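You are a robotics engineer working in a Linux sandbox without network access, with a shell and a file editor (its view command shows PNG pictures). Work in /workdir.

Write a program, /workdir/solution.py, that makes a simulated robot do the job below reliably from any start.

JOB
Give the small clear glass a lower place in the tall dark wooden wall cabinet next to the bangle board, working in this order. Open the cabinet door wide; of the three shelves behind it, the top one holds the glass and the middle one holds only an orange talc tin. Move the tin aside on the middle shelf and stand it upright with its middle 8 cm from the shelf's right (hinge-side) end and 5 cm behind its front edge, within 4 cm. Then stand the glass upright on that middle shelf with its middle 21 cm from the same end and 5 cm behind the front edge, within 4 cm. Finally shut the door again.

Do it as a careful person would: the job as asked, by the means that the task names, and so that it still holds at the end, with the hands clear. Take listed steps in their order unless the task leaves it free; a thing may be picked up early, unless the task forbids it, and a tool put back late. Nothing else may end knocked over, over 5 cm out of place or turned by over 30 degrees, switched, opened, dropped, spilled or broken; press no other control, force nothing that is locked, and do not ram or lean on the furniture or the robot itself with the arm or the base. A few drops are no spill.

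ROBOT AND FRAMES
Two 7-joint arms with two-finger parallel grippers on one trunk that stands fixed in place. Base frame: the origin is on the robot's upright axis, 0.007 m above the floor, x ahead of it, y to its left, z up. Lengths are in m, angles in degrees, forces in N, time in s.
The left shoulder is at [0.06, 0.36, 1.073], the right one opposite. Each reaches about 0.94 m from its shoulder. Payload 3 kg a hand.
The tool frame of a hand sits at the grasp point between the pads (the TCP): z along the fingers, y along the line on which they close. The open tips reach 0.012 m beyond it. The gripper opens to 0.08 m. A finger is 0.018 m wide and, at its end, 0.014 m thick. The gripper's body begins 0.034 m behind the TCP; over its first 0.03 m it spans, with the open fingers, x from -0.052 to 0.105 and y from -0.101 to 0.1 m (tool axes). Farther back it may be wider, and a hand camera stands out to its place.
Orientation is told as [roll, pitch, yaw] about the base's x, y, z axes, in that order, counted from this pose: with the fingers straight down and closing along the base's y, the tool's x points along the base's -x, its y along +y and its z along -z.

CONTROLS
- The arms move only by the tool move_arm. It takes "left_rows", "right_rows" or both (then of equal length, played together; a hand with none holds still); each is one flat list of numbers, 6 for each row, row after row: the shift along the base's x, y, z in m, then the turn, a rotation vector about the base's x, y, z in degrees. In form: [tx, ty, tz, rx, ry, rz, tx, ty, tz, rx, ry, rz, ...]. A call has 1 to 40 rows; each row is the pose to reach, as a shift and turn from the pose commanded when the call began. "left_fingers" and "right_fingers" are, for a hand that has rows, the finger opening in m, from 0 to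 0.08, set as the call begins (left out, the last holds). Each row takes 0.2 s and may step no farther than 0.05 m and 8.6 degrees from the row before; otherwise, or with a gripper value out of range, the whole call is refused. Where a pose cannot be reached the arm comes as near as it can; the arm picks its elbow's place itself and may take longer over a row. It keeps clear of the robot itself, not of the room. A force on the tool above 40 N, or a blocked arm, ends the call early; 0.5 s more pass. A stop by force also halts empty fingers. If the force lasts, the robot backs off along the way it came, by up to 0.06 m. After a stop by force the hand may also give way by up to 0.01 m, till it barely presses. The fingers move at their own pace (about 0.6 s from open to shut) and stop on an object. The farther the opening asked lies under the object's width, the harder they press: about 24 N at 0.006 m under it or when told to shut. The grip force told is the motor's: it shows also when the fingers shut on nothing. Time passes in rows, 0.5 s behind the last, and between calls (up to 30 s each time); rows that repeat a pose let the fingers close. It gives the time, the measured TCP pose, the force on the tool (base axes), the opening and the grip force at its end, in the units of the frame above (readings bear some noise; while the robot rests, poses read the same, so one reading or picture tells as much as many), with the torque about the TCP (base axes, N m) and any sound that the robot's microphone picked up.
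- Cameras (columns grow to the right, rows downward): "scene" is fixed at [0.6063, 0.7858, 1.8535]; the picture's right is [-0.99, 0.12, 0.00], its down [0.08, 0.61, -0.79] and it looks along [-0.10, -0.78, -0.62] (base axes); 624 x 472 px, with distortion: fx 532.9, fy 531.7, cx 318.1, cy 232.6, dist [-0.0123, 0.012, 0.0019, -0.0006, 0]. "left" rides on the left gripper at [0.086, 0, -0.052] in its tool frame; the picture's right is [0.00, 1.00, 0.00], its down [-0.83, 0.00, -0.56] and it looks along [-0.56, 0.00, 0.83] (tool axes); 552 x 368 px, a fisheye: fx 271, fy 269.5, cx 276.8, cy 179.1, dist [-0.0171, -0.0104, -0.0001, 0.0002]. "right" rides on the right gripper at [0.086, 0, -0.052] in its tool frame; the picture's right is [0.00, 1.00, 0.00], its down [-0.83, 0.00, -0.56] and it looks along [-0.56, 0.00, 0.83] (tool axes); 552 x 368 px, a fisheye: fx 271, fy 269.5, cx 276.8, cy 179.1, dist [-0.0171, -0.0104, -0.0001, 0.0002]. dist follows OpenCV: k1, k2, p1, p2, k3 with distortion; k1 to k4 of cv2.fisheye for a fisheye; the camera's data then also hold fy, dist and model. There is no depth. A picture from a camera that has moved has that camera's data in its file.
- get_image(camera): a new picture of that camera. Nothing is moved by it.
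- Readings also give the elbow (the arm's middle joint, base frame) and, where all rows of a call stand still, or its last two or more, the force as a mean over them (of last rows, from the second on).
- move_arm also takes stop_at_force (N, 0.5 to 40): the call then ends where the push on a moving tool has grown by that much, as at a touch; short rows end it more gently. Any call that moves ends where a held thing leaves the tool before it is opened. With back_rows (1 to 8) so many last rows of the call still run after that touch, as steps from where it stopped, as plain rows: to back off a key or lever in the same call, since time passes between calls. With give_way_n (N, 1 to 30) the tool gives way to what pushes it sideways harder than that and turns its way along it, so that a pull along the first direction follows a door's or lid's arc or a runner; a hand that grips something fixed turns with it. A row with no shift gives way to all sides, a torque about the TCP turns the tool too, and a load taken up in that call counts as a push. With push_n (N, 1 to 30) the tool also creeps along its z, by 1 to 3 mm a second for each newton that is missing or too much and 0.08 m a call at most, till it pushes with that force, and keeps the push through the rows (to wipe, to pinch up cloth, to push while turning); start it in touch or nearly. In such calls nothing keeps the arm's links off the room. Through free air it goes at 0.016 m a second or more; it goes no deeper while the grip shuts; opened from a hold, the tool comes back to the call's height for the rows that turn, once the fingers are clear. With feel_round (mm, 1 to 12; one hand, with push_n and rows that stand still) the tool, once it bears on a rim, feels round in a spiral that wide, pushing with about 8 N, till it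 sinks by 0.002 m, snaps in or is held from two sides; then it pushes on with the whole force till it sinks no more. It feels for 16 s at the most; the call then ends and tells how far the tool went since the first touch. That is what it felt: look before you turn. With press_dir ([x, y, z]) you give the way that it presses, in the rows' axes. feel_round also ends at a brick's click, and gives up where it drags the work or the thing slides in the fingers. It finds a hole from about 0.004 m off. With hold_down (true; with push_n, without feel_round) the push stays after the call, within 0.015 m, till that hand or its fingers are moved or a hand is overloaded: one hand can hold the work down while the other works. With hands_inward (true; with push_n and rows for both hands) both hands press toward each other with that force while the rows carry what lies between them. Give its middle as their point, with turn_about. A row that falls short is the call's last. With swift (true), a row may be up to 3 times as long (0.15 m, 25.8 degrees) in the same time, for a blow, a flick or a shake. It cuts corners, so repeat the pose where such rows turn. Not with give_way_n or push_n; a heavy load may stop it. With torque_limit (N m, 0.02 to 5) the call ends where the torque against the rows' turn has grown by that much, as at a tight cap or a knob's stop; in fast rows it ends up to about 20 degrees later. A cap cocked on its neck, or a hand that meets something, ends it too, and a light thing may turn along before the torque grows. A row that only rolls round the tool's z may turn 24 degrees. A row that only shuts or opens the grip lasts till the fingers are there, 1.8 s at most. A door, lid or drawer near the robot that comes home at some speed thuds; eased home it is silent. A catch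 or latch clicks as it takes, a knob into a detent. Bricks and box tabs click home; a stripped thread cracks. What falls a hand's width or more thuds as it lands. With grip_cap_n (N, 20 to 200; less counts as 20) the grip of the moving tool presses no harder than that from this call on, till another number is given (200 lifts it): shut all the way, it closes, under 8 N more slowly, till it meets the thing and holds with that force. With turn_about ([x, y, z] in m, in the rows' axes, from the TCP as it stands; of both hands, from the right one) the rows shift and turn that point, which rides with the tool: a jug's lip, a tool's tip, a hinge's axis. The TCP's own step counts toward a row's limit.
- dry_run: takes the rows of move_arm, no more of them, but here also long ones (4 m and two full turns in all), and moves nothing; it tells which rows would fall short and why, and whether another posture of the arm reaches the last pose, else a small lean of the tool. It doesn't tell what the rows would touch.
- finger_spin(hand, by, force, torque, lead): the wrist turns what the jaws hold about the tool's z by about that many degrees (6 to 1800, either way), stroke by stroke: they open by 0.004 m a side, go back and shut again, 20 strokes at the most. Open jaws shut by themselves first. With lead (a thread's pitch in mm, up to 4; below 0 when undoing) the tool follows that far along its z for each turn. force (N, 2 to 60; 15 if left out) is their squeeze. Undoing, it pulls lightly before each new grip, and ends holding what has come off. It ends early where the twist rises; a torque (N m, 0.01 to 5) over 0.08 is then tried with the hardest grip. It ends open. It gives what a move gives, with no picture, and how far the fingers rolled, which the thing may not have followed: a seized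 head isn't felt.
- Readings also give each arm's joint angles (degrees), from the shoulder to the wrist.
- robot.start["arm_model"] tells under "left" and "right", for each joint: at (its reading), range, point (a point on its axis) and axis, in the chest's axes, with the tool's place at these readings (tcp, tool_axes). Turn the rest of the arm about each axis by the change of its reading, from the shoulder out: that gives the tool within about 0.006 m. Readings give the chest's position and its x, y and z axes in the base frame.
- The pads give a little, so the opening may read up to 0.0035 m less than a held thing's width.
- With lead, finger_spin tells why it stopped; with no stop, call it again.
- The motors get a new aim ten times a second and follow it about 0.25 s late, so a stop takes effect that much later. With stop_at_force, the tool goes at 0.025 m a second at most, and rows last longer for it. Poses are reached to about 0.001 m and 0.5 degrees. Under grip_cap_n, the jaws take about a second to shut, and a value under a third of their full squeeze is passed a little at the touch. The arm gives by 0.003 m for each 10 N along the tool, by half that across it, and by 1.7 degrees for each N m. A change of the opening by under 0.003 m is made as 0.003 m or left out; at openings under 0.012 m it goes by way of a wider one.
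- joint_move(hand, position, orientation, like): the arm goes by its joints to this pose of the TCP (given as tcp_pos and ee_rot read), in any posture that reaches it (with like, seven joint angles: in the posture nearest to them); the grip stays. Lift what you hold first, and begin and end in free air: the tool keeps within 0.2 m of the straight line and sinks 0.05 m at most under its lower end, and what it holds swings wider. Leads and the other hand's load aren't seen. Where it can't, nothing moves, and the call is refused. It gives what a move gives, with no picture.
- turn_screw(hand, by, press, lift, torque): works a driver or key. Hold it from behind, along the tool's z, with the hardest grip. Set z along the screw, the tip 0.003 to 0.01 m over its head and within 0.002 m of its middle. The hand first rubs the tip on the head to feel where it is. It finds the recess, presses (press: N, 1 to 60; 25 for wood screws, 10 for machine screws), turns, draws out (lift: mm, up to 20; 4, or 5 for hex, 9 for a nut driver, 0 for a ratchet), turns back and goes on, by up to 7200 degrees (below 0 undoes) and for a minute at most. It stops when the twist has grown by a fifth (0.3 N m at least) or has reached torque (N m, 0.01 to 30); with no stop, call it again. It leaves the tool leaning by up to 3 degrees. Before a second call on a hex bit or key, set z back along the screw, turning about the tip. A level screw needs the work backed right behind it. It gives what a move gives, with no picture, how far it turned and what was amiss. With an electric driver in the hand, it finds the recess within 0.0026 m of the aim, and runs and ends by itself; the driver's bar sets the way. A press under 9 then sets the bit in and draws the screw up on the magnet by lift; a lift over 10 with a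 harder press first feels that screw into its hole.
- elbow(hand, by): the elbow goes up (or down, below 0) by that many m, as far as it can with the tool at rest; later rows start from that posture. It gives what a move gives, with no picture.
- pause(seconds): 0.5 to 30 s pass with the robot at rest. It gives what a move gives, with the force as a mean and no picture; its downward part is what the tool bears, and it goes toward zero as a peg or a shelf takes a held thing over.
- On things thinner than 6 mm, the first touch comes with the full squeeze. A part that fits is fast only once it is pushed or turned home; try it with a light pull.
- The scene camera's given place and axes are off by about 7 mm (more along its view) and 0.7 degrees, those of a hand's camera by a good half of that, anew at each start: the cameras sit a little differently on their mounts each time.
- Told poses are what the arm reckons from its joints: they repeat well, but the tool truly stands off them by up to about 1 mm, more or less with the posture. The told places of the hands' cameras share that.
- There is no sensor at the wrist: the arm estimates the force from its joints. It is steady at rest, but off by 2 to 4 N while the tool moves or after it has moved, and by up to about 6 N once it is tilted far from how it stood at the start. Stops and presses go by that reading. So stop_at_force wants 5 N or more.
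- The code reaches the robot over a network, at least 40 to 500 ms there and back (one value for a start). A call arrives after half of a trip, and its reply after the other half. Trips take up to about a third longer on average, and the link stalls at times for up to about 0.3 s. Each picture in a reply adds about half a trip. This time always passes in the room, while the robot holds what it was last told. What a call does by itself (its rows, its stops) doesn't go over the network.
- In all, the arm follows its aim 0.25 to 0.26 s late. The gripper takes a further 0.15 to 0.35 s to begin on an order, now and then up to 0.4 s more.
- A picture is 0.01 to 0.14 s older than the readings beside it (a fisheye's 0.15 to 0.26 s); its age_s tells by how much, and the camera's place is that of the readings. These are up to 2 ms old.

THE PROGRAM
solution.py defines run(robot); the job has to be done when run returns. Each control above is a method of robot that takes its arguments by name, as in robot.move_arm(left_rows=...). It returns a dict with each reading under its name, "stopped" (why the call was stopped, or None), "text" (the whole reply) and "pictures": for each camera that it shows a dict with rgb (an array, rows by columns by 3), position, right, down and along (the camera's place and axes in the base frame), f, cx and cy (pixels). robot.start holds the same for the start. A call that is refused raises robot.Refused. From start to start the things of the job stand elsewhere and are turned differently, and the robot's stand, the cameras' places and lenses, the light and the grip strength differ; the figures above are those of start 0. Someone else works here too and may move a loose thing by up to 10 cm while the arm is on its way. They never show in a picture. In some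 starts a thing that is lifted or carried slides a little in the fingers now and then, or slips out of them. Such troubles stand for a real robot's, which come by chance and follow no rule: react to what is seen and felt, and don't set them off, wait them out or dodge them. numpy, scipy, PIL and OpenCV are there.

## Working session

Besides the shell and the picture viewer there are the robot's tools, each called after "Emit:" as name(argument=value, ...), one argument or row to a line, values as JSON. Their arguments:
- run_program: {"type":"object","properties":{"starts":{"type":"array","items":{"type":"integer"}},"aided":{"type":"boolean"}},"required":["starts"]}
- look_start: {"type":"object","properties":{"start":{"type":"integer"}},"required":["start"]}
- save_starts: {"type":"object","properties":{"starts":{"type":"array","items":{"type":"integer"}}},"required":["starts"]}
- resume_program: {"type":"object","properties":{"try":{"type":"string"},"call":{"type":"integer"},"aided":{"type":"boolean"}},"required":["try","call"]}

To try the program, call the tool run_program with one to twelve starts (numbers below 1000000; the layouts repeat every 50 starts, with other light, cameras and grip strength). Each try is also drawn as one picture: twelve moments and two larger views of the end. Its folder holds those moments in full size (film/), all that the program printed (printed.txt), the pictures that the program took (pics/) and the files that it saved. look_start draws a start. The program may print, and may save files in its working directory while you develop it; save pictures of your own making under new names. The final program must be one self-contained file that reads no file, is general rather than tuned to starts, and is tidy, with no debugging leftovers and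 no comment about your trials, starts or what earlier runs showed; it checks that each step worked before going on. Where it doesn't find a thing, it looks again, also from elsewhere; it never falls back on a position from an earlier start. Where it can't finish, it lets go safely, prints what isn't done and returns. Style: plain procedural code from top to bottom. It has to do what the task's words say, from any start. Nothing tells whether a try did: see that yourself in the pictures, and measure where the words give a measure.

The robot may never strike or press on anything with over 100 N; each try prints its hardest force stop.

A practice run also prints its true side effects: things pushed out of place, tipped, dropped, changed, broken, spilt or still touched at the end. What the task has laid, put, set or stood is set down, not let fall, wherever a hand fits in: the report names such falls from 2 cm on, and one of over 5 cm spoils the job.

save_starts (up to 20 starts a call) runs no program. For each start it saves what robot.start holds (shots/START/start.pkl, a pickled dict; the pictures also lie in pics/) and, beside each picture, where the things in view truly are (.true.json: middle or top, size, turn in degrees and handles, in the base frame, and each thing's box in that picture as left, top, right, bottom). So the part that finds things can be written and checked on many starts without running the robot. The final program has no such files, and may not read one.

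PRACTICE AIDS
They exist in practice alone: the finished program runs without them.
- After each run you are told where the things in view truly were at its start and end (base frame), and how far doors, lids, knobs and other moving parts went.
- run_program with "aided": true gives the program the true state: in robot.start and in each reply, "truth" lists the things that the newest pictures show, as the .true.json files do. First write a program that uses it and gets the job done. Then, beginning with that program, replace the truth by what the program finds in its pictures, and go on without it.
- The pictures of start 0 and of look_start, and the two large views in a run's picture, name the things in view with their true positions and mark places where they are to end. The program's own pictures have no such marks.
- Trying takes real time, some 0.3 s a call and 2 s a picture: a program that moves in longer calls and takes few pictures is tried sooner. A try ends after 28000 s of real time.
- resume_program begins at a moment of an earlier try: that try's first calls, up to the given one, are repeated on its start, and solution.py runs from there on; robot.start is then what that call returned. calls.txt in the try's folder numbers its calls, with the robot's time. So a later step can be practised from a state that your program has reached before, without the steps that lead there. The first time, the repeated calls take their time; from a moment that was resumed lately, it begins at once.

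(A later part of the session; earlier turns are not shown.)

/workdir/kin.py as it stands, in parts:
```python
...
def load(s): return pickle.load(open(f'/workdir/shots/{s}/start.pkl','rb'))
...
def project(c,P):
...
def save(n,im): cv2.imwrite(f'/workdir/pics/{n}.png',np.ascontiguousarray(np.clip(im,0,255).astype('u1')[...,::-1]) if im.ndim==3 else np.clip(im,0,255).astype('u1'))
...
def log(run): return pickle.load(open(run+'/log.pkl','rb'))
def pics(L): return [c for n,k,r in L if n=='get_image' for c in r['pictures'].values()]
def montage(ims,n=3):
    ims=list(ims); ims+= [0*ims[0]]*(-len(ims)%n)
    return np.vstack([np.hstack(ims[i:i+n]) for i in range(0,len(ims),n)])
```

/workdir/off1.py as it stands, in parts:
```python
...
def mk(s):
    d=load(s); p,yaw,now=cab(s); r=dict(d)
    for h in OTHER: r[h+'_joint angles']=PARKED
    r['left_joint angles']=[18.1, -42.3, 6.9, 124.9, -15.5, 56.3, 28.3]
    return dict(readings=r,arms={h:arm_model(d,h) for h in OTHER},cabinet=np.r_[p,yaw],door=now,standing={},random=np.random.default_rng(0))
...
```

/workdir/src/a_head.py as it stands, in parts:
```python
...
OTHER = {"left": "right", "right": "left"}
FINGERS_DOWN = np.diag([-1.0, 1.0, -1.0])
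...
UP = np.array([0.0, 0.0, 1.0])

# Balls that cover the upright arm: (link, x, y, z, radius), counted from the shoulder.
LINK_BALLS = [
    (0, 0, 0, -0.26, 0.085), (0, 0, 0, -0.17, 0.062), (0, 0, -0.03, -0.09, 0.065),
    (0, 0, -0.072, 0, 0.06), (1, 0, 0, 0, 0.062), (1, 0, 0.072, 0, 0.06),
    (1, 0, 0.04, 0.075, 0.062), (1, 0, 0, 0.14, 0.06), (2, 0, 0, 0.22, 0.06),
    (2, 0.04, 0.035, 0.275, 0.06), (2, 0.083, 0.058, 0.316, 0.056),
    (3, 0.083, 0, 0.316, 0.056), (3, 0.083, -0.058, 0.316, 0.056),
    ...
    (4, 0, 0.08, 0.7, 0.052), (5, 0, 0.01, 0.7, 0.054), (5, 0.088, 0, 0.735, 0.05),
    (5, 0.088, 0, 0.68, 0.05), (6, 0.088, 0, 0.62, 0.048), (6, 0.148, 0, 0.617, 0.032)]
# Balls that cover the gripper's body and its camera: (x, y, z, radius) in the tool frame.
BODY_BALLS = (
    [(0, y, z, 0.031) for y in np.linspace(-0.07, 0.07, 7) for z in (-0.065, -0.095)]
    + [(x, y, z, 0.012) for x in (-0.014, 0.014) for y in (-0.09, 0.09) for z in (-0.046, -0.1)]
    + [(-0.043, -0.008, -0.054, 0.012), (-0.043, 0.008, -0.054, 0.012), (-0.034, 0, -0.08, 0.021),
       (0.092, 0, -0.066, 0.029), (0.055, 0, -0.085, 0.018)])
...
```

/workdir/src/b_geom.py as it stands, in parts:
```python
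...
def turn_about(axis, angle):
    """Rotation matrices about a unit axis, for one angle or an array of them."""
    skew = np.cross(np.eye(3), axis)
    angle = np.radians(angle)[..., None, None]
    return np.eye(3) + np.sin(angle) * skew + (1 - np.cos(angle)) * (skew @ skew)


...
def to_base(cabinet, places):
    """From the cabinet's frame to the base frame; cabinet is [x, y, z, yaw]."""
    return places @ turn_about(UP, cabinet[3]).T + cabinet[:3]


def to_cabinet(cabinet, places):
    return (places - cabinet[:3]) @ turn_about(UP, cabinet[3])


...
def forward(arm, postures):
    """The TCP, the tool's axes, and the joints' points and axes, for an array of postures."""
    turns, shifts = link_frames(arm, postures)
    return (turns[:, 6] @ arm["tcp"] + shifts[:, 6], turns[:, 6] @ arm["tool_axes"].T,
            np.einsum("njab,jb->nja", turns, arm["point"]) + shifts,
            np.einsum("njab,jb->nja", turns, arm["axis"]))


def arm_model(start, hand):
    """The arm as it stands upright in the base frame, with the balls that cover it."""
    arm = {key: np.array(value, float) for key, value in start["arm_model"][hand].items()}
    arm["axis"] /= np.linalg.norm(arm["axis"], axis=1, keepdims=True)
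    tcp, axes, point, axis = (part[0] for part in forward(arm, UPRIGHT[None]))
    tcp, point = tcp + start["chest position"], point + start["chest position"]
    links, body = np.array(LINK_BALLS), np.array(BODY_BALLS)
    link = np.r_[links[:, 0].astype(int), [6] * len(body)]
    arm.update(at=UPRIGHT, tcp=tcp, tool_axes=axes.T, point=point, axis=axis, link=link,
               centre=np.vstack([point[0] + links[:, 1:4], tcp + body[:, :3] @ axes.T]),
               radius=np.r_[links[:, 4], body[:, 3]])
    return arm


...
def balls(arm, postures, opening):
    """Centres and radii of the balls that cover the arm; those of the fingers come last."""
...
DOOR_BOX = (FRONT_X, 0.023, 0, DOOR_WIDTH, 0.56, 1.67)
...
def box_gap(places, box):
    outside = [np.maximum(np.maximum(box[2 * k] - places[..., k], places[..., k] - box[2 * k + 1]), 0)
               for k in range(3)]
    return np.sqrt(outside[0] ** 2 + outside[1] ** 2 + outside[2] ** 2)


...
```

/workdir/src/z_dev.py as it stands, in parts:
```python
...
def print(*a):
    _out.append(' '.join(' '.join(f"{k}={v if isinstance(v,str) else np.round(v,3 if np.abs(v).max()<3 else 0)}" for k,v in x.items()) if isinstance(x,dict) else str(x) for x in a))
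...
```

```bash
cd /workdir && cat > src/p1.py <<'E'
def run(robot):
    arm = arm_model(robot.start, "left")
    def jm(q, like=None):
        q = np.array(q, float); t, R, _, _ = forward(arm, q[None])
        try: r = robot.joint_move(hand="left", position=t[0].tolist(), orientation=Rotation.from_matrix(R[0] @ FINGERS_DOWN).as_euler("xyz", degrees=True).tolist(), like=(q if like is None else like).tolist())
        except robot.Refused as e: return "R"
        return int(np.abs(np.array(r["left_joint angles"]) - q).max())
    H = np.array([10, -45, 0, 100, 0, 100, 0.])
    for a, b in [([12, -51, 2, 114, 4, 89, 2], [18, -56, -34, 120, 38, 85, 10]), ([74, -67, -23, 107, -35, 118, 20], [60, -81, -45, 92, -2, 99, 35]), ([90, -69, -28, 98, -46, 110, 17], [93, -79, -43, 71, -19, 107, 32])]:
        a, b = np.array(a, float), np.array(b, float)
        for n in (1, 1, 2, 3, 5):
            jm(H); pre = [jm(q) for q in np.linspace(H, a, 4)[1:]]
            print("!", n, pre, [jm(q) for q in np.linspace(a, b, n + 1)[1:]], "again", jm(b), jm(b), "back", jm(a))
E
cat src/a_head.py src/b_geom.py src/p1.py src/z_dev.py > solution.py
```

```text
(no output)
```

Emit:
run_program(
  starts=[0],
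  aided=true,
)

```text
start 0: the program ran to its end; ended at 217 s after 141 calls; force stops 0; side effects: none; picture: runs/011_start0/film.png
truly, at the start (base frame, m): dark cabinet door middle [0.728, 0.096, 1.106], turned to 9.4 degrees (shut 0.0, open 110.0); talc tin middle [0.833, 0.091, 1.006], turned -93.0 degrees; blending glass middle [0.8, 0.014, 1.343], turned 165.0 degrees
truly, at the end (base frame, m): dark cabinet door middle [0.728, 0.096, 1.106], turned to 9.4 degrees (shut 0.0, open 110.0); talc tin middle [0.833, 0.091, 1.006], turned -93.0 degrees; blending glass middle [0.8, 0.014, 1.343], turned 165.0 degrees; earring card middle [0.758, 0.435, 1.506], turned -93.0 degrees; necklace card middle [0.767, 0.615, 1.506], turned -93.0 degrees; necklace card middle [0.758, 0.435, 1.236], turned -93.0 degrees
truly, parts that move: dark cabinet door turns from 0 (shut) to 110 (open) degrees: 9.4 at the start, 9.4 to 9.4 on the way, 9.4 at the end
! 1 [0, 0, 0] [59] again 30 0 back 0
! 1 [0, 0, 0] [59] again 30 0 back 0
! 2 [0, 0, 0] [1, 30] again 0 0 back 0
! 3 [0, 0, 0] [0, 1, 1] again 1 2 back 0
! 5 [0, 0, 0] [0, 1, 0, 0, 1] again 1 1 back 1
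! 1 [0, 3, 4] [74] again 53 52 back 4
! 1 [0, 3, 4] [74] again 53 53 back 4
! 2 [0, 3, 4] [37, 53] again 52 51 back 4
! 3 [0, 3, 4] [32, 48, 47] again 47 46 back 4
! 5 [0, 3, 4] [6, 33, 47, 40, 44] again 52 52 back 4
! 1 [0, 3, 26] [107] again 42 42 back 4
! 1 [0, 3, 26] [107] again 42 42 back 4
! 2 [0, 3, 26] [50, 67] again 42 42 back 4
! 3 [0, 3, 26] [36, 57, 42] again 42 42 back 4
! 5 [0, 3, 26] [32, 47, 49, 51, 49] again 48 48 back 4
cpu 0
```

```bash
cd /workdir && python3 - <<'E'
s=open('src/p1.py').read()
s=s[:s.index('    H = ')]+'''    a = np.array(robot.start["left_joint angles"]); b = np.array([-84, -60, 18, 69, -4, 25, -141.])
    for i, q in enumerate(np.linspace(a, b, 11)[1:]):
        print("!", q.round(), jm(q), [t["now"] for t in robot.truth if t["name"] == "dark cabinet door"])
        if i in (2, 3): robot.get_image(camera="scene")
'''
open('src/p2.py','w').write(s)
E
cat src/a_head.py src/b_geom.py src/p2.py src/z_dev.py > solution.py; sed -n 40,45p runs/010_start4/calls.txt | cut -c1-150
```

```text
40 74.8 s joint_move
41 76.4 s joint_move
42 78.2 s joint_move
43 80.4 s joint_move
44 82.7 s joint_move
45 85.2 s joint_move
```

Emit:
resume_program(
  try="010_start4",
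  call=42,
  aided=true,
)

```text
start 4: the program ran to its end; ended at 87 s after 12 calls; force stops 0; side effects: none; picture: runs/012_start4/film.png
truly, at the start (base frame, m): dark cabinet door middle [0.689, 0.086, 1.107], turned to 17.4 degrees (shut 0.0, open 110.0); talc tin middle [0.814, 0.079, 1.007], turned -96.0 degrees; blending glass middle [0.796, 0.0, 1.345], turned -96.0 degrees; bangle middle [0.905, -0.302, 1.27], turned -96.0 degrees; bangle middle [0.843, -0.577, 1.27], turned -96.0 degrees; bangle middle [0.892, -0.441, 1.44], turned -96.0 degrees; bangle middle [0.843, -0.577, 1.44], turned -96.0 degrees; bangle middle [0.878, -0.581, 1.27], turned -96.0 degrees; earring card middle [0.913, -0.303, 1.122], turned -96.0 degrees; bangle middle [0.878, -0.581, 1.44], turned -96.0 degrees; earring card middle [0.886, -0.581, 1.122], turned -96.0 degrees; turntable switch middle [0.594, -0.342, 0.871], slid to -0.0 (shut 0.0, open 0.002); turntable plate middle [0.701, -0.352, 0.885], turned to -0.0 degrees (shut 0.0, open 360.0); glass cleaner trigger middle [0.818, -0.605, 1.025], turned to -0.0 degrees (shut 0.0, open 20.0)
truly, at the end (base frame, m): dark cabinet door middle [0.501, -0.117, 1.107], turned to 95.2 degrees (shut 0.0, open 110.0); talc tin middle [0.814, 0.079, 1.007], turned -96.0 degrees; blending glass middle [0.796, 0.0, 1.345], turned -96.0 degrees
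truly, parts that move: dark cabinet door turns from 0 (shut) to 110 (open) degrees: 17.4 at the start, 17.3 to 95.2 on the way, 95.2 at the end; turntable switch slides from 0 (shut) to 2 (open) mm: -0 at the start, -0 to -0 on the way, -0 at the end; turntable plate turns from 0 (shut) to 360 (open) degrees: -0 at the start, -0 to -0 on the way, -0 at the end; glass cleaner trigger turns from 0 (shut) to 20 (open) degrees: -0 at the start, -0 to -0 on the way, -0 at the end
! [ -85.  -69.   27.   46.    2.   29. -157.] 0 [95.2]
! [ -85.  -68.   26.   49.    1.   28. -155.] 4 [95.2]
! [ -85.  -67.   25.   51.    1.   28. -154.] 4 [95.2]
! [ -85.  -66.   24.   54.    0.   28. -152.] 4 [95.2]
! [ -84.  -65.   23.   56.   -1.   27. -150.] 4 [95.2]
! [ -84.  -64.   22.   59.   -1.   27. -148.] 4 [95.2]
! [ -84.  -63.   21.   61.   -2.   26. -146.] 3 [95.2]
! [ -84.  -62.   20.   64.   -3.   26. -145.] 3 [95.2]
! [ -84.  -61.   19.   66.   -3.   25. -143.] 3 [95.2]
! [ -84.  -60.   18.   69.   -4.   25. -141.] 3 [95.2]
cpu 0
```

```bash
cd /workdir && cat > /tmp/a.py <<'E'
import sys,glob; sys.path.insert(0,'/workdir')
import os; os.chdir('/workdir')
from off1 import *
import kin
L=kin.log('runs/012_start4'); job=mk(4); ims=[]
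for n,k,r in L:
    if 'left_joint angles' in r:
        q=np.array(r['left_joint angles']); c,rad=balls(job['arms']['left'],q[None],.036); D=to_cabinet(job['cabinet'],c[0])@turn_about(UP,95.2); g=box_gap(D,DOOR_BOX)-rad
        print(q,[(int(i),g[i].round(3).item(),D[i].round(3).tolist()) for i in np.argsort(g)[:3]])
    if n=='get_image':
        p=r['pictures']['scene']; im=cv2.resize(p['rgb'],None,fx=1.4,fy=1.4); u,v,ok=kin.project(p,c[0])
        for a,b in zip(u,v): cv2.circle(im,(int(a*1.4),int(b*1.4)),2,(255,0,0))
        u,v,ok=kin.project(p,to_base(job['cabinet'],np.array([[.004,.439,1.66]])@turn_about(UP,95.2).T)); cv2.circle(im,(int(u[0]*1.4),int(v[0]*1.4)),3,(0,255,0))
        ims.append(im)
kin.save('m1',np.hstack(ims))
E
python3 /tmp/a.py
```

```text
[ -85.   -70.4   28.2   43.4    2.8   29.3 -159. ] [(24, 0.096, [-0.094, 0.521, 1.601]), (20, 0.097, [-0.052, 0.579, 1.539]), (47, 0.115, [-0.105, 0.503, 1.67])]
[ -84.7  -69.3   27.4   45.9    2.3   28.6 -157.5] [(24, 0.075, [-0.069, 0.518, 1.623]), (20, 0.088, [-0.03, 0.577, 1.559]), (47, 0.092, [-0.077, 0.5, 1.693])]
[ -83.5  -67.6   28.    48.4   -3.    28.5 -153.7] [(24, 0.054, [-0.04, 0.512, 1.645]), (48, 0.072, [-0.053, 0.485, 1.71]), (49, 0.073, [-0.057, 0.507, 1.693])]
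[ -83.3  -66.8   26.7   51.2   -3.5   27.9 -151.6] [(24, 0.041, [-0.013, 0.509, 1.664]), (49, 0.063, [-0.027, 0.505, 1.713]), (48, 0.067, [-0.022, 0.483, 1.731])]
[ -82.7  -65.9   25.8   54.4   -4.1   26.8 -150.2] [(24, 0.037, [0.017, 0.507, 1.682]), (38, 0.063, [-0.068, 0.478, 1.718]), (36, 0.064, [-0.052, 0.494, 1.723])]
[ -82.8  -64.5   24.6   56.2   -4.6   27.  -148.3] [(24, 0.044, [0.047, 0.505, 1.7]), (38, 0.059, [-0.035, 0.476, 1.742]), (42, 0.062, [-0.039, 0.455, 1.728])]
[ -82.8  -63.4   23.4   58.4   -5.3   27.1 -146.4] [(24, 0.064, [0.078, 0.503, 1.716]), (38, 0.069, [-0.001, 0.474, 1.763]), (42, 0.07, [-0.006, 0.453, 1.75])]
[ -82.5  -62.5   22.2   61.4   -5.8   26.2 -144.6] [(22, 0.079, [0.05, 0.56, 1.706]), (38, 0.087, [0.035, 0.474, 1.782]), (42, 0.089, [0.029, 0.453, 1.77])]
[ -82.5  -61.6   21.    64.    -6.6   25.6 -143. ] [(22, 0.092, [0.081, 0.558, 1.72]), (21, 0.093, [0.058, 0.578, 1.674]), (38, 0.11, [0.071, 0.473, 1.798])]
[ -82.3  -60.4   19.9   66.2   -7.1   25.8 -141.2] [(21, 0.104, [0.087, 0.577, 1.69]), (22, 0.112, [0.112, 0.558, 1.735]), (38, 0.14, [0.108, 0.474, 1.814])]
[ -82.4  -59.7   18.6   69.4   -7.6   24.6 -138.8] [(21, 0.119, [0.118, 0.575, 1.701]), (22, 0.136, [0.146, 0.557, 1.745]), (38, 0.172, [0.146, 0.475, 1.827])]
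```

View /workdir/pics/m1.png

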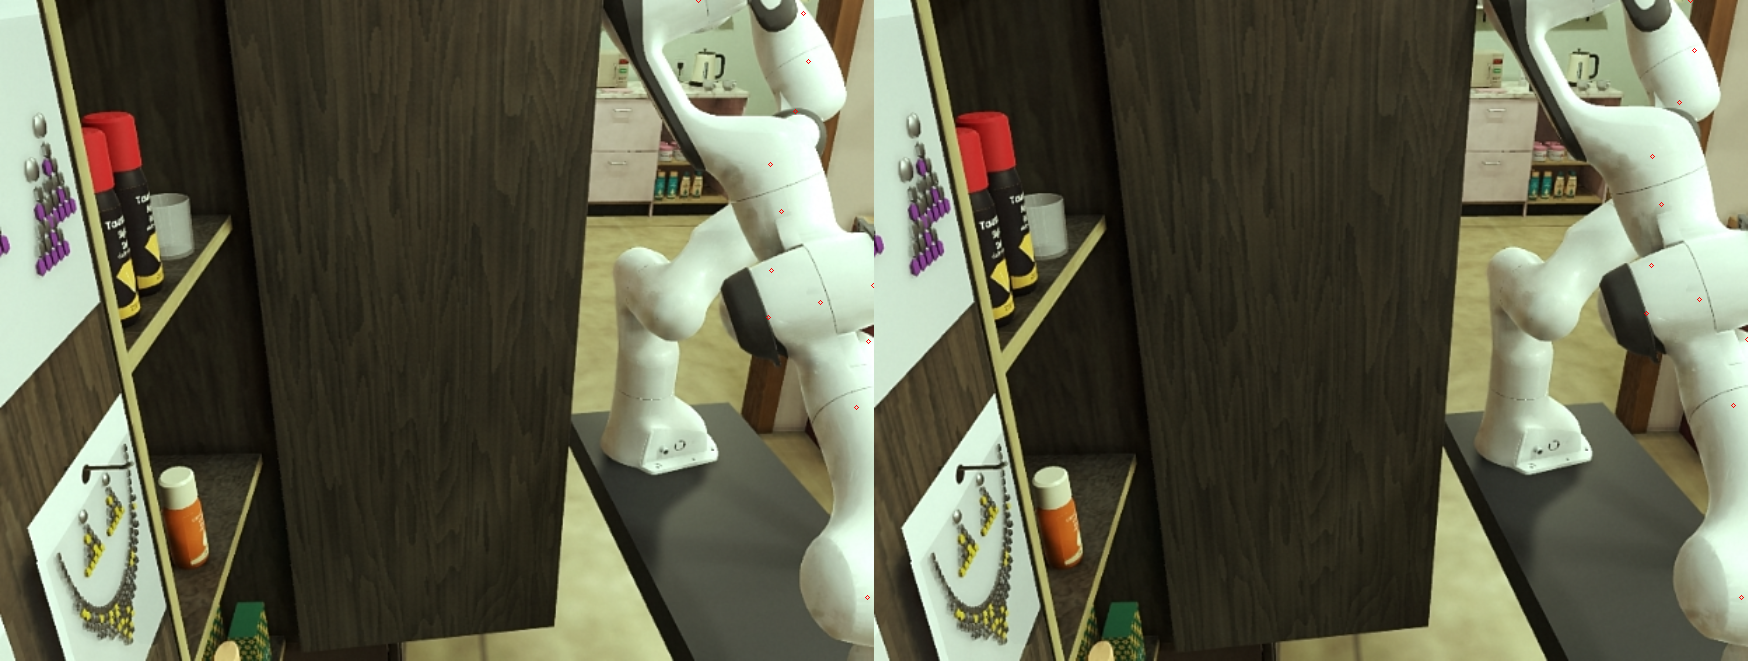

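```bash
cd /workdir && python3 - <<'E'
from kin import *
k=log('runs/010_start4')[43][1]
open('src/p2.py','w').write(f"def run(robot):\n    r = robot.joint_move(**{k})\n    print('!', r['text'][:400])\n")
E
cat src/a_head.py src/b_geom.py src/p2.py src/z_dev.py > solution.py
```

```text
(no output)
```

Emit:
resume_program(
  try="010_start4",
  call=42,
  aided=true,
)

```text
start 4: the program ran to its end; ended at 80 s after 1 calls; force stops 0; side effects: none; picture: runs/013_start4/film.png
truly, at the start (base frame, m): dark cabinet door middle [0.689, 0.086, 1.107], turned to 17.4 degrees (shut 0.0, open 110.0); talc tin middle [0.814, 0.079, 1.007], turned -96.0 degrees; blending glass middle [0.796, 0.0, 1.345], turned -96.0 degrees; bangle middle [0.905, -0.302, 1.27], turned -96.0 degrees; bangle middle [0.843, -0.577, 1.27], turned -96.0 degrees; bangle middle [0.892, -0.441, 1.44], turned -96.0 degrees; bangle middle [0.843, -0.577, 1.44], turned -96.0 degrees; bangle middle [0.878, -0.581, 1.27], turned -96.0 degrees; earring card middle [0.913, -0.303, 1.122], turned -96.0 degrees; bangle middle [0.878, -0.581, 1.44], turned -96.0 degrees; earring card middle [0.886, -0.581, 1.122], turned -96.0 degrees; turntable switch middle [0.594, -0.342, 0.871], slid to -0.0 (shut 0.0, open 0.002); turntable plate middle [0.701, -0.352, 0.885], turned to -0.0 degrees (shut 0.0, open 360.0); glass cleaner trigger middle [0.818, -0.605, 1.025], turned to -0.0 degrees (shut 0.0, open 20.0)
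truly, at the end (base frame, m): dark cabinet door middle [0.504, -0.09, 1.107], turned to 88.3 degrees (shut 0.0, open 110.0); talc tin middle [0.814, 0.079, 1.007], turned -96.0 degrees; blending glass middle [0.796, 0.0, 1.345], turned -96.0 degrees
truly, parts that move: dark cabinet door turns from 0 (shut) to 110 (open) degrees: 17.4 at the start, 17.4 to 95.2 on the way, 88.3 at the end; turntable switch slides from 0 (shut) to 2 (open) mm: -0 at the start, -0 to -0 on the way, -0 at the end; turntable plate turns from 0 (shut) to 360 (open) degrees: -0 at the start, -0 to -0 on the way, -0 at the end; glass cleaner trigger turns from 0 (shut) to 20 (open) degrees: -0 at the start, -0 to -0 on the way, -0 at the end
! time: 80.4
left_tcp_pos: [0.2283, 0.1191, 1.8899]
left_ee_rot: [170.7, 36.9, 41.7]
left_force: [-1.8, -0.1, 3.2]
left_torque: [-0.13, 0.22, -0.05]
left_grip_width: 0.0358
left_grip_force: 0.0
left_joint angles: [-84.3, -59.8, 17.9, 68.8, -3.5, 25.4, -141.1]
left_elbow: [0.0618, 0.125, 1.3001]
right_tcp_pos: [0.0926, -0.6745, 1.5795]
right_ee_rot: [23.1, -43.7, -48.3]
right_force: [-2.2, 2.1, -0.3]
cpu 0
```

View /workdir/runs/013_start4/film.png

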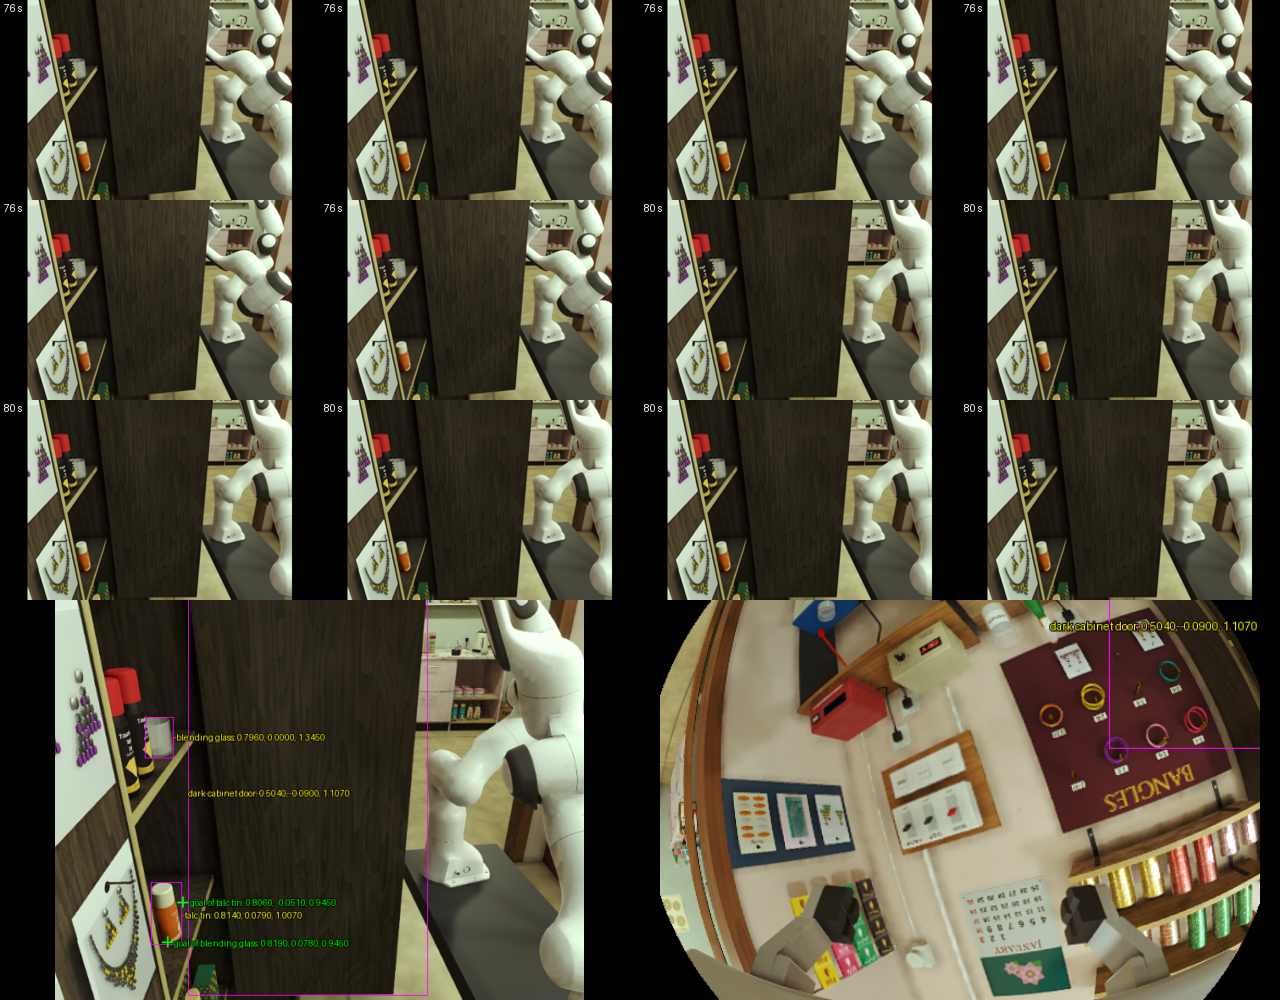

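```bash
cd /workdir && python3 - <<'E'
s=open('src/p1.py').read()
s=s[:s.index('    H = ')]+'''    a = np.array(robot.start["left_joint angles"]); b = np.array([-84.3, -59.8, 17.9, 68.8, -3.5, 25.4, -141.1])
    for n in (5, 4, 3, 2, 1):
        for _ in range(2):
            print("!", n, [(jm(q), [t["now"] for t in robot.truth if t["name"] == "dark cabinet door"], robot.log[-1][2]["time"]) for q in np.linspace(a, b, n + 1)[1:]])
            a, b = b, a
'''
open('src/p2.py','w').write(s)
E
cat src/a_head.py src/b_geom.py src/p2.py src/z_dev.py > solution.py
```

```text
(no output)
```

Emit:
resume_program(
  try="010_start4",
  call=42,
  aided=true,
)

```text
start 4: the program ran to its end; ended at 118 s after 30 calls; force stops 0; side effects: none; picture: runs/014_start4/film.png
truly, at the start (base frame, m): dark cabinet door middle [0.689, 0.086, 1.107], turned to 17.4 degrees (shut 0.0, open 110.0); talc tin middle [0.814, 0.079, 1.007], turned -96.0 degrees; blending glass middle [0.796, 0.0, 1.345], turned -96.0 degrees; bangle middle [0.905, -0.302, 1.27], turned -96.0 degrees; bangle middle [0.843, -0.577, 1.27], turned -96.0 degrees; bangle middle [0.892, -0.441, 1.44], turned -96.0 degrees; bangle middle [0.843, -0.577, 1.44], turned -96.0 degrees; bangle middle [0.878, -0.581, 1.27], turned -96.0 degrees; earring card middle [0.913, -0.303, 1.122], turned -96.0 degrees; bangle middle [0.878, -0.581, 1.44], turned -96.0 degrees; earring card middle [0.886, -0.581, 1.122], turned -96.0 degrees; turntable switch middle [0.594, -0.342, 0.871], slid to -0.0 (shut 0.0, open 0.002); turntable plate middle [0.701, -0.352, 0.885], turned to -0.0 degrees (shut 0.0, open 360.0); glass cleaner trigger middle [0.818, -0.605, 1.025], turned to -0.0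 degrees (shut 0.0, open 20.0)
truly, at the end (base frame, m): dark cabinet door middle [0.5, -0.124, 1.107], turned to 97.1 degrees (shut 0.0, open 110.0); talc tin middle [0.814, 0.079, 1.007], turned -96.0 degrees; blending glass middle [0.796, 0.0, 1.345], turned -96.0 degrees
truly, parts that move: dark cabinet door turns from 0 (shut) to 110 (open) degrees: 17.4 at the start, 17.4 to 97.1 on the way, 97.1 at the end; turntable switch slides from 0 (shut) to 2 (open) mm: -0 at the start, -0 to -0 on the way, -0 at the end; turntable plate turns from 0 (shut) to 360 (open) degrees: -0 at the start, -0 to -0 on the way, -0 at the end; glass cleaner trigger turns from 0 (shut) to 20 (open) degrees: -0 at the start, -0 to -0 on the way, -0 at the end
! 5 [(0, [95.2], 79.9), (3, [95.2], 80.9), (3, [95.2], 82.0), (3, [95.2], 83.1), (3, [95.2], 84.7)]
! 5 [(4, [95.2], 85.7), (4, [95.2], 87.4), (3, [95.2], 88.3), (6, [95.2], 89.4), (4, [95.2], 90.4)]
! 4 [(3, [95.2], 92.1), (3, [95.2], 93.2), (3, [95.2], 94.2), (3, [95.2], 95.9)]
! 4 [(4, [95.2], 97.7), (4, [95.2], 98.8), (3, [95.2], 99.8), (6, [95.2], 100.8)]
! 3 [(6, [95.2], 102.6), (6, [95.2], 103.8), (6, [95.2], 104.9)]
! 3 [(4, [95.2], 106.8), (4, [97.1], 108.0), (4, [97.1], 109.7)]
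! 2 [(3, [97.1], 110.8), (3, [97.1], 112.7)]
! 2 [(4, [97.1], 113.9), (3, [97.1], 115.0)]
! 1 [(3, [97.1], 116.5)]
! 1 [(3, [97.1], 118.0)]
cpu 0
```

```bash
cd /workdir && cat > /tmp/a.py <<'E'
import sys,glob; sys.path.insert(0,'/workdir')
import os; os.chdir('/workdir')
from off1 import *
import kin
L=kin.log('runs/012_start4'); job=mk(4)
print([t for t in L[0][2]['truth'] if 'door' in t['name']])
for n,k,r in L[:9]:
    if 'left_joint angles' in r:
        q=np.array(r['left_joint angles']); t,R,P,_=forward(job['arms']['left'],q[None]); c=to_base(job['cabinet'],np.array([[.012,.439,1.66]])@turn_about(UP,95.2).T)
        C,rad=balls(job['arms']['left'],q[None],.036); g=box_gap(to_cabinet(job['cabinet'],C[0])@turn_about(UP,95.2),DOOR_BOX)-rad
        print((c-t)@R[0],g[14:25],t-r['left_tcp_pos'])
out=[]
for s in range(40):
    d=kin.load(s); p=d['pictures']['scene']
    for h in OTHER:
        A=arm_model(d,h); C,rad=balls(A,np.array([d[h+'_joint angles']]),.08); u,v,ok=kin.project(p,C[0])
        if ok[19:].all():
            dist=np.linalg.norm(C[0]-p['position'],axis=1); k=dist[23]*1200/p['f']
            M=np.array([[k,0,250-k*u[23]],[0,k,230-k*v[23]]]); im=cv2.warpAffine(p['rgb'],M,(500,460),flags=cv2.INTER_CUBIC)
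            for i in list(range(14,25))+[49,50]: cv2.circle(im,tuple(int(x) for x in M@[u[i],v[i],1]),int(rad[i]/dist[i]*p['f']*k),(255,0,0))
            out.append((dist[23],im))
out.sort(key=lambda x:x[0]); print(len(out)); kin.save('m1',kin.montage([o[1] for o in out[:9]]))
E
python3 /tmp/a.py
```

```text
[{'name': 'dark cabinet door', 'centre': [0.501, -0.117, 1.107], 'handles': [[0.331, -0.159, 1.065]], 'moves': 'turns', 'axis': [0.0, 0.0, 1.0], 'pivot': [0.72, -0.132, -0.005], 'now': 95.2, 'shut_open': [0.0, 110.0]}]
[[-0.174 -0.029 -0.037]] [0.162 0.144 0.179 0.199 0.189 0.151 0.097 0.172 0.154 0.138 0.096] [[ 0.001 -0.    -0.   ]]
[[-0.156 -0.008 -0.053]] [0.164 0.146 0.18  0.199 0.188 0.147 0.088 0.156 0.136 0.117 0.075] [[-0. -0. -0.]]
[[-0.135  0.015 -0.074]] [0.17  0.152 0.185 0.204 0.19  0.147 0.083 0.137 0.115 0.093 0.054] [[0.    0.001 0.   ]]
[[-0.119  0.035 -0.094]] [0.173 0.154 0.189 0.207 0.192 0.147 0.082 0.123 0.098 0.075 0.041] [[-0.  0.  0.]]
[[-0.103  0.057 -0.115]] [0.177 0.16  0.194 0.212 0.197 0.149 0.083 0.11  0.085 0.064 0.037] [[ 0. -0. -0.]]
[[-0.09   0.078 -0.141]] [0.18  0.164 0.199 0.218 0.203 0.155 0.089 0.1   0.076 0.066 0.044] [[-0. -0.  0.]]
[[-0.078  0.097 -0.167]] [0.184 0.169 0.205 0.225 0.211 0.165 0.099 0.094 0.074 0.075 0.064] [[-0.     0.001  0.   ]]
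27
```

View /workdir/pics/m1.png

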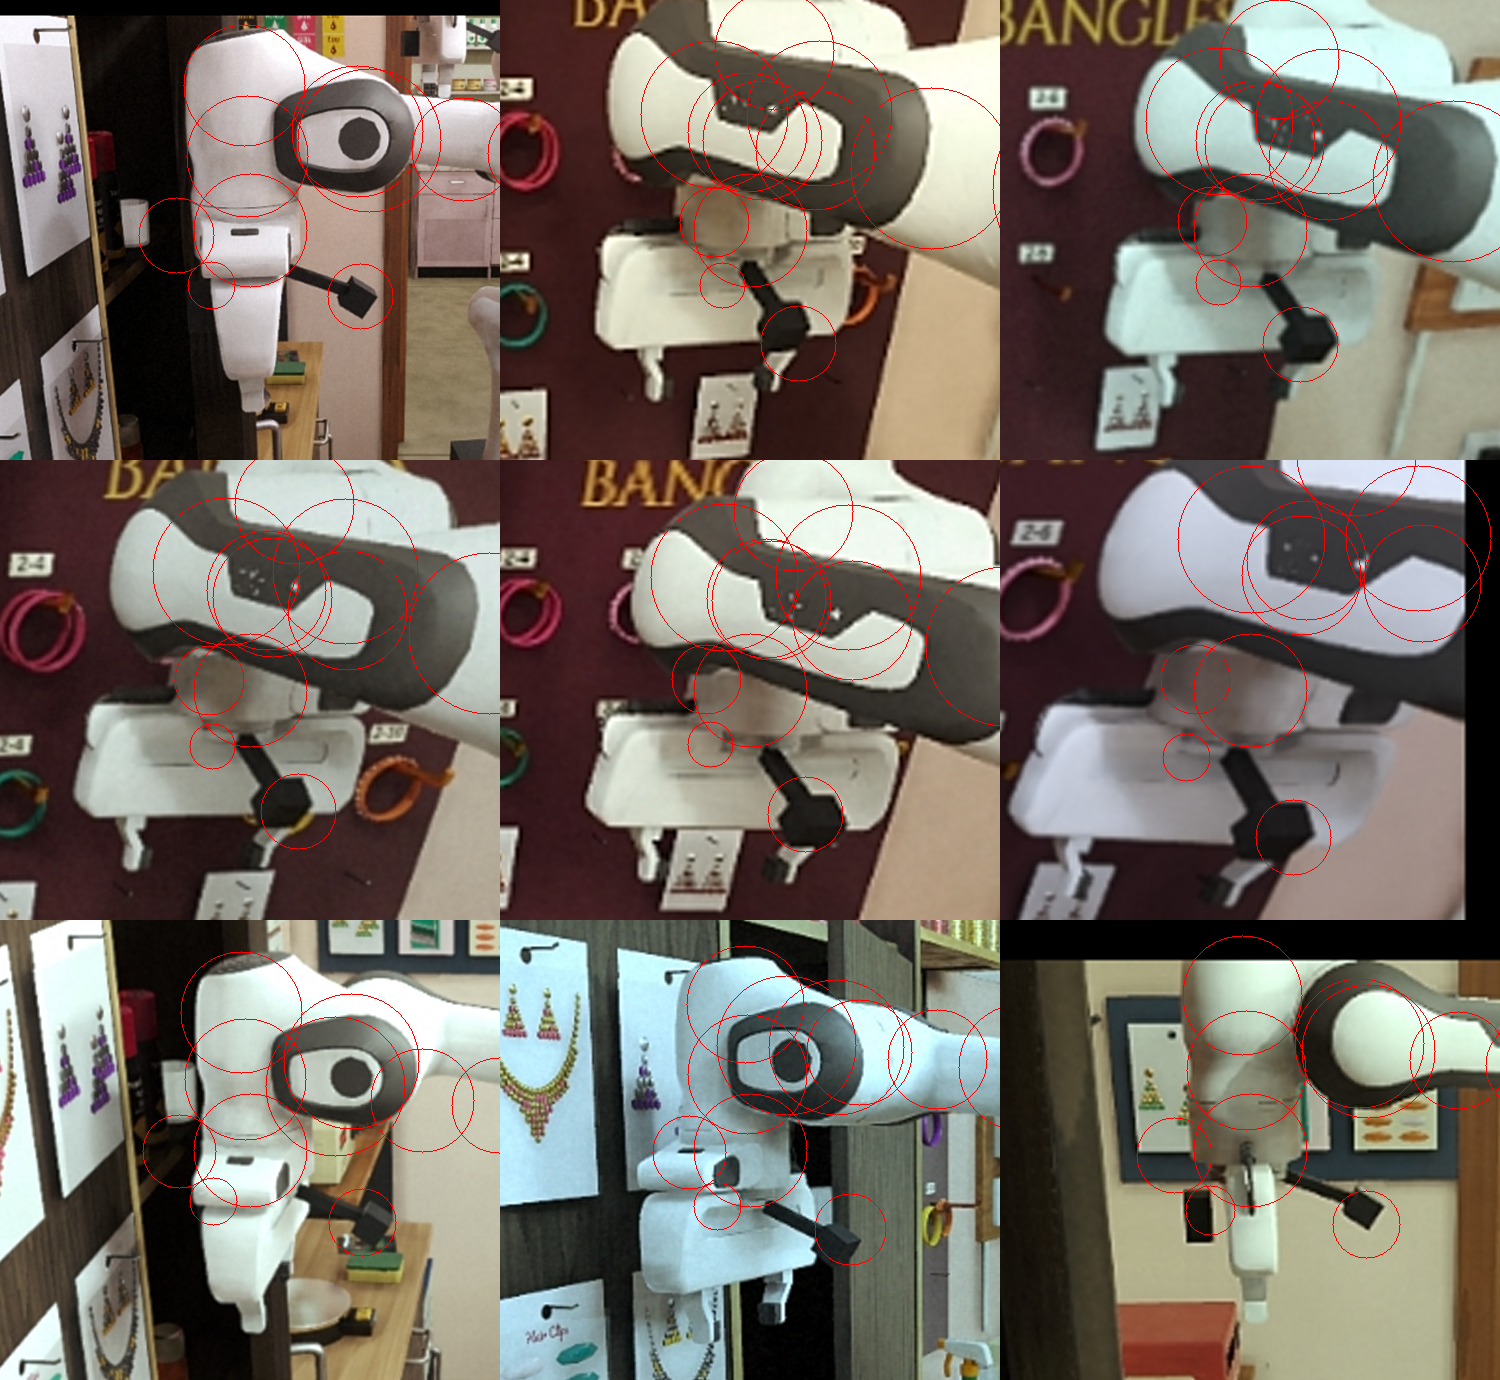

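```bash
cd /workdir && python3 - <<'E'
s=open('src/p1.py').read()
s=s[:s.index('    H = ')]+'''    a = np.array(robot.start["left_joint angles"]); b = np.array([-84.3, -59.8, 17.9, 68.8, -3.5, 25.4, -141.1])
    for q in np.linspace(a, b, 11)[1:8]:
        jm(q); p0 = np.array(robot.log[-1][2]["left_tcp_pos"])
        r = robot.move_arm(left_rows=[v for x in np.linspace(0.002, 0.06, 30) for v in (x, 0, 0, 0, 0, 0)], stop_at_force=6)
        d = np.array(r["left_tcp_pos"]) - p0
        print("!", p0, d, r["left_force"], r["left_torque"], [t["now"] for t in robot.truth if t["name"] == "dark cabinet door"], r["left_joint angles"])
        robot.move_arm(left_rows=[v for x in np.linspace(0, 1, 5) for v in (*(-x * d), 0, 0, 0)])
'''
open('src/p2.py','w').write(s)
E
cat src/a_head.py src/b_geom.py src/p2.py src/z_dev.py > solution.py
```

```text
(no output)
```

Emit:
resume_program(
  try="010_start4",
  call=42,
  aided=true,
)

```text
start 4: the program ran to its end; ended at 142 s after 21 calls; force stops 0; side effects: none; picture: runs/015_start4/film.png
truly, at the start (base frame, m): dark cabinet door middle [0.689, 0.086, 1.107], turned to 17.4 degrees (shut 0.0, open 110.0); talc tin middle [0.814, 0.079, 1.007], turned -96.0 degrees; blending glass middle [0.796, 0.0, 1.345], turned -96.0 degrees; bangle middle [0.905, -0.302, 1.27], turned -96.0 degrees; bangle middle [0.843, -0.577, 1.27], turned -96.0 degrees; bangle middle [0.892, -0.441, 1.44], turned -96.0 degrees; bangle middle [0.843, -0.577, 1.44], turned -96.0 degrees; bangle middle [0.878, -0.581, 1.27], turned -96.0 degrees; earring card middle [0.913, -0.303, 1.122], turned -96.0 degrees; bangle middle [0.878, -0.581, 1.44], turned -96.0 degrees; earring card middle [0.886, -0.581, 1.122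], turned -96.0 degrees; turntable switch middle [0.594, -0.342, 0.871], slid to -0.0 (shut 0.0, open 0.002); turntable plate middle [0.701, -0.352, 0.885], turned to -0.0 degrees (shut 0.0, open 360.0); glass cleaner trigger middle [0.818, -0.605, 1.025], turned to -0.0 degrees (shut 0.0, open 20.0)
truly, at the end (base frame, m): dark cabinet door middle [0.522, -0.037, 1.107], turned to 73.6 degrees (shut 0.0, open 110.0); talc tin middle [0.814, 0.079, 1.007], turned -96.0 degrees; blending glass middle [0.796, 0.0, 1.345], turned -96.0 degrees
truly, parts that move: dark cabinet door turns from 0 (shut) to 110 (open) degrees: 17.4 at the start, 17.4 to 95.2 on the way, 73.6 at the end; turntable switch slides from 0 (shut) to 2 (open) mm: -0 at the start, -0 to -0 on the way, -0 at the end; turntable plate turns from 0 (shut) to 360 (open) degrees: -0 at the start, -0 to -0 on the way, -0 at the end; glass cleaner trigger turns from 0 (shut) to 20 (open) degrees: -0 at the start, -0 to -0 on the way, -0 at the end
! [ 0.2265 -0.2387  1.746 ] [ 0.0598  0.0004 -0.0002] [-0.4, -0.4, 5.6] [0.02, 0.24, 0.2] [92.6] [-94.1, -63.0, 29.4, 32.6, 1.7, 32.3, -152.1]
! [ 0.2291 -0.2034  1.77  ] [0.0608 0.0003 0.0003] [-1.2, -0.5, 4.4] [0.03, 0.23, 0.09] [90.2] [-93.4, -61.9, 29.8, 35.3, -0.7, 32.6, -149.9]
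! [ 0.2325 -0.1664  1.7929] [ 0.0595  0.0009 -0.0004] [-2.7, -1.9, 3.8] [-0.13, 0.41, 0.15] [87.4] [-91.7, -62.1, 29.5, 41.4, -3.4, 30.4, -147.2]
! [ 0.2333 -0.1284  1.813 ] [0.0602 0.0012 0.0005] [-2.5, -1.5, 3.4] [-0.05, 0.32, 0.06] [84.2] [-90.6, -61.1, 29.4, 44.8, -6.0, 29.7, -144.5]
! [ 0.2345 -0.0895  1.8314] [0.06   0.0014 0.0001] [-1.6, 0.3, 4.8] [0.05, 0.37, -0.01] [80.8] [-91.0, -60.8, 27.4, 48.2, -4.6, 29.2, -143.3]
! [ 0.2343 -0.0493  1.8473] [0.0605 0.0014 0.0007] [-2.3, -0.3, 3.5] [-0.05, 0.42, -0.01] [76.9] [-89.8, -59.6, 27.4, 51.2, -7.5, 28.7, -140.4]
! [ 0.2341 -0.0068  1.8618] [ 0.0598 -0.0002  0.0003] [-1.9, 0.1, 3.7] [0.04, 0.24, -0.05] [73.6] [-89.8, -58.8, 26.1, 54.2, -7.2, 28.3, -139.3]
cpu 0
```

```bash
cd /workdir && cat > /tmp/a.py <<'E'
import sys,glob; sys.path.insert(0,'/workdir')
import os; os.chdir('/workdir')
from off1 import *
import kin
L=kin.log('runs/015_start4'); job=mk(4)
for n,k,r in L[2::3]:
    a=[t['now'] for t in r['truth'] if 'door' in t['name']][0]
    q=np.array(r['left_joint angles']); t,R,P,_=forward(job['arms']['left'],q[None]); c=to_base(job['cabinet'],np.array([[.004,.439,1.66]])@turn_about(UP,a).T)
    C,rad=balls(job['arms']['left'],q[None],.036); D=to_cabinet(job['cabinet'],C[0])@turn_about(UP,a); g=box_gap(D,DOOR_BOX)-rad;  g2=box_gap(D,DOOR_BOX[:5]+(3,))-rad
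    print((c-t)@R[0],g.argmin(),g.min().round(3),D[g.argmin()],'tall',g2.argmin(),g2.min().round(3),D[g2.argmin()])
E
python3 /tmp/a.py
```

```text
[[-0.13  -0.055 -0.082]] 20 0.045 [-0.05   0.522  1.564] tall 20 0.045 [-0.05   0.522  1.564]
[[-0.127 -0.046 -0.096]] 20 0.043 [-0.051  0.519  1.583] tall 20 0.043 [-0.051  0.519  1.583]
[[-0.125 -0.037 -0.112]] 20 0.042 [-0.05   0.518  1.602] tall 20 0.042 [-0.05   0.518  1.602]
[[-0.128 -0.03  -0.125]] 24 0.04 [-0.067  0.441  1.683] tall 24 0.039 [-0.067  0.441  1.683]
[[-0.133 -0.023 -0.136]] 24 0.041 [-0.062  0.441  1.7  ] tall 24 0.034 [-0.062  0.441  1.7  ]
[[-0.143 -0.018 -0.143]] 24 0.049 [-0.063  0.444  1.716] tall 24 0.035 [-0.063  0.444  1.716]
[[-0.149 -0.007 -0.152]] 24 0.055 [-0.057  0.452  1.73 ] tall 47 0.028 [-0.034  0.449  1.799]
```

```bash
cd /workdir && python3 - <<'E'
s=open('src/a_head.py').read()
s=s.replace("(6, 0.148, 0, 0.617, 0.032)]","\n    (6, 0.064, -0.064, 0.617, 0.03), (6, 0.112, -0.064, 0.617, 0.03)]").replace(", \n",",\n")
s=s.replace("# Balls that cover the upright arm: (link, x, y, z, radius), counted from the shoulder.","# Balls that cover the upright right arm: (link, x, y, z, radius), counted from the shoulder.\n# The left arm is its mirror image.")
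open('src/a_head.py','w').write(s)
s=open('src/b_geom.py').read()
s=s.replace("    links, body = np.array(LINK_BALLS), np.array(BODY_BALLS)\n",'    links, body = np.array(LINK_BALLS), np.array(BODY_BALLS)\n    if hand == "left":\n        links[:, 2] *= -1\n')
open('src/b_geom.py','w').write(s)
E
python3 /tmp/a.py; cat > /tmp/b.py <<'E'
import sys,glob; sys.path.insert(0,'/workdir')
import os; os.chdir('/workdir')
from off1 import *
import kin
out=[]
def draw(p,d,r):
    im=cv2.resize(p['rgb'],None,fx=1.3,fy=1.3); n=0
    for h in OTHER:
        A=arm_model(d,h); C,rad=balls(A,np.array([r[h+'_joint angles']]),.08); u,v,ok=kin.project(p,C[0]); dist=(C[0]-p['position'])@p['along']; n+=ok[:26].sum()
        for i in np.flatnonzero(ok[:26]): cv2.circle(im,(int(u[i]*1.3),int(v[i]*1.3)),int(rad[i]/dist[i]*p['f']*1.3),(255,0,0) if h=='left' else (0,160,255))
    o=np.zeros((640,840,3),'u1'); im=im[:640,:840]; o[:im.shape[0],:im.shape[1]]=im
    return n,o
for s in range(40):
    d=kin.load(s); out.append(draw(d['pictures']['scene'],d,d))
out.sort(key=lambda x:-x[0]); L=kin.log('runs/012_start4')
kin.save('m1',kin.montage([o[1] for o in out[:3]]+[draw(kin.pics(L)[0],kin.load(4),L[3][2])[1]],2))
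E
python3 /tmp/b.py
```

```text
[[-0.13  -0.055 -0.082]] 18 0.0 [-0.031  0.455  1.467] tall 18 0.0 [-0.031  0.455  1.467]
[[-0.127 -0.046 -0.096]] 18 -0.0 [-0.031  0.453  1.486] tall 18 -0.0 [-0.031  0.453  1.486]
[[-0.125 -0.037 -0.112]] 18 -0.001 [-0.03   0.453  1.504] tall 18 -0.001 [-0.03   0.453  1.504]
[[-0.128 -0.03  -0.125]] 19 0.001 [-0.049  0.438  1.583] tall 19 0.001 [-0.049  0.438  1.583]
[[-0.133 -0.023 -0.136]] 19 0.001 [-0.049  0.438  1.599] tall 19 0.001 [-0.049  0.438  1.599]
[[-0.143 -0.018 -0.143]] 19 0.004 [-0.052  0.443  1.614] tall 19 0.004 [-0.052  0.443  1.614]
[[-0.149 -0.007 -0.152]] 19 0.004 [-0.051  0.45   1.629] tall 19 0.004 [-0.051  0.45   1.629]
```

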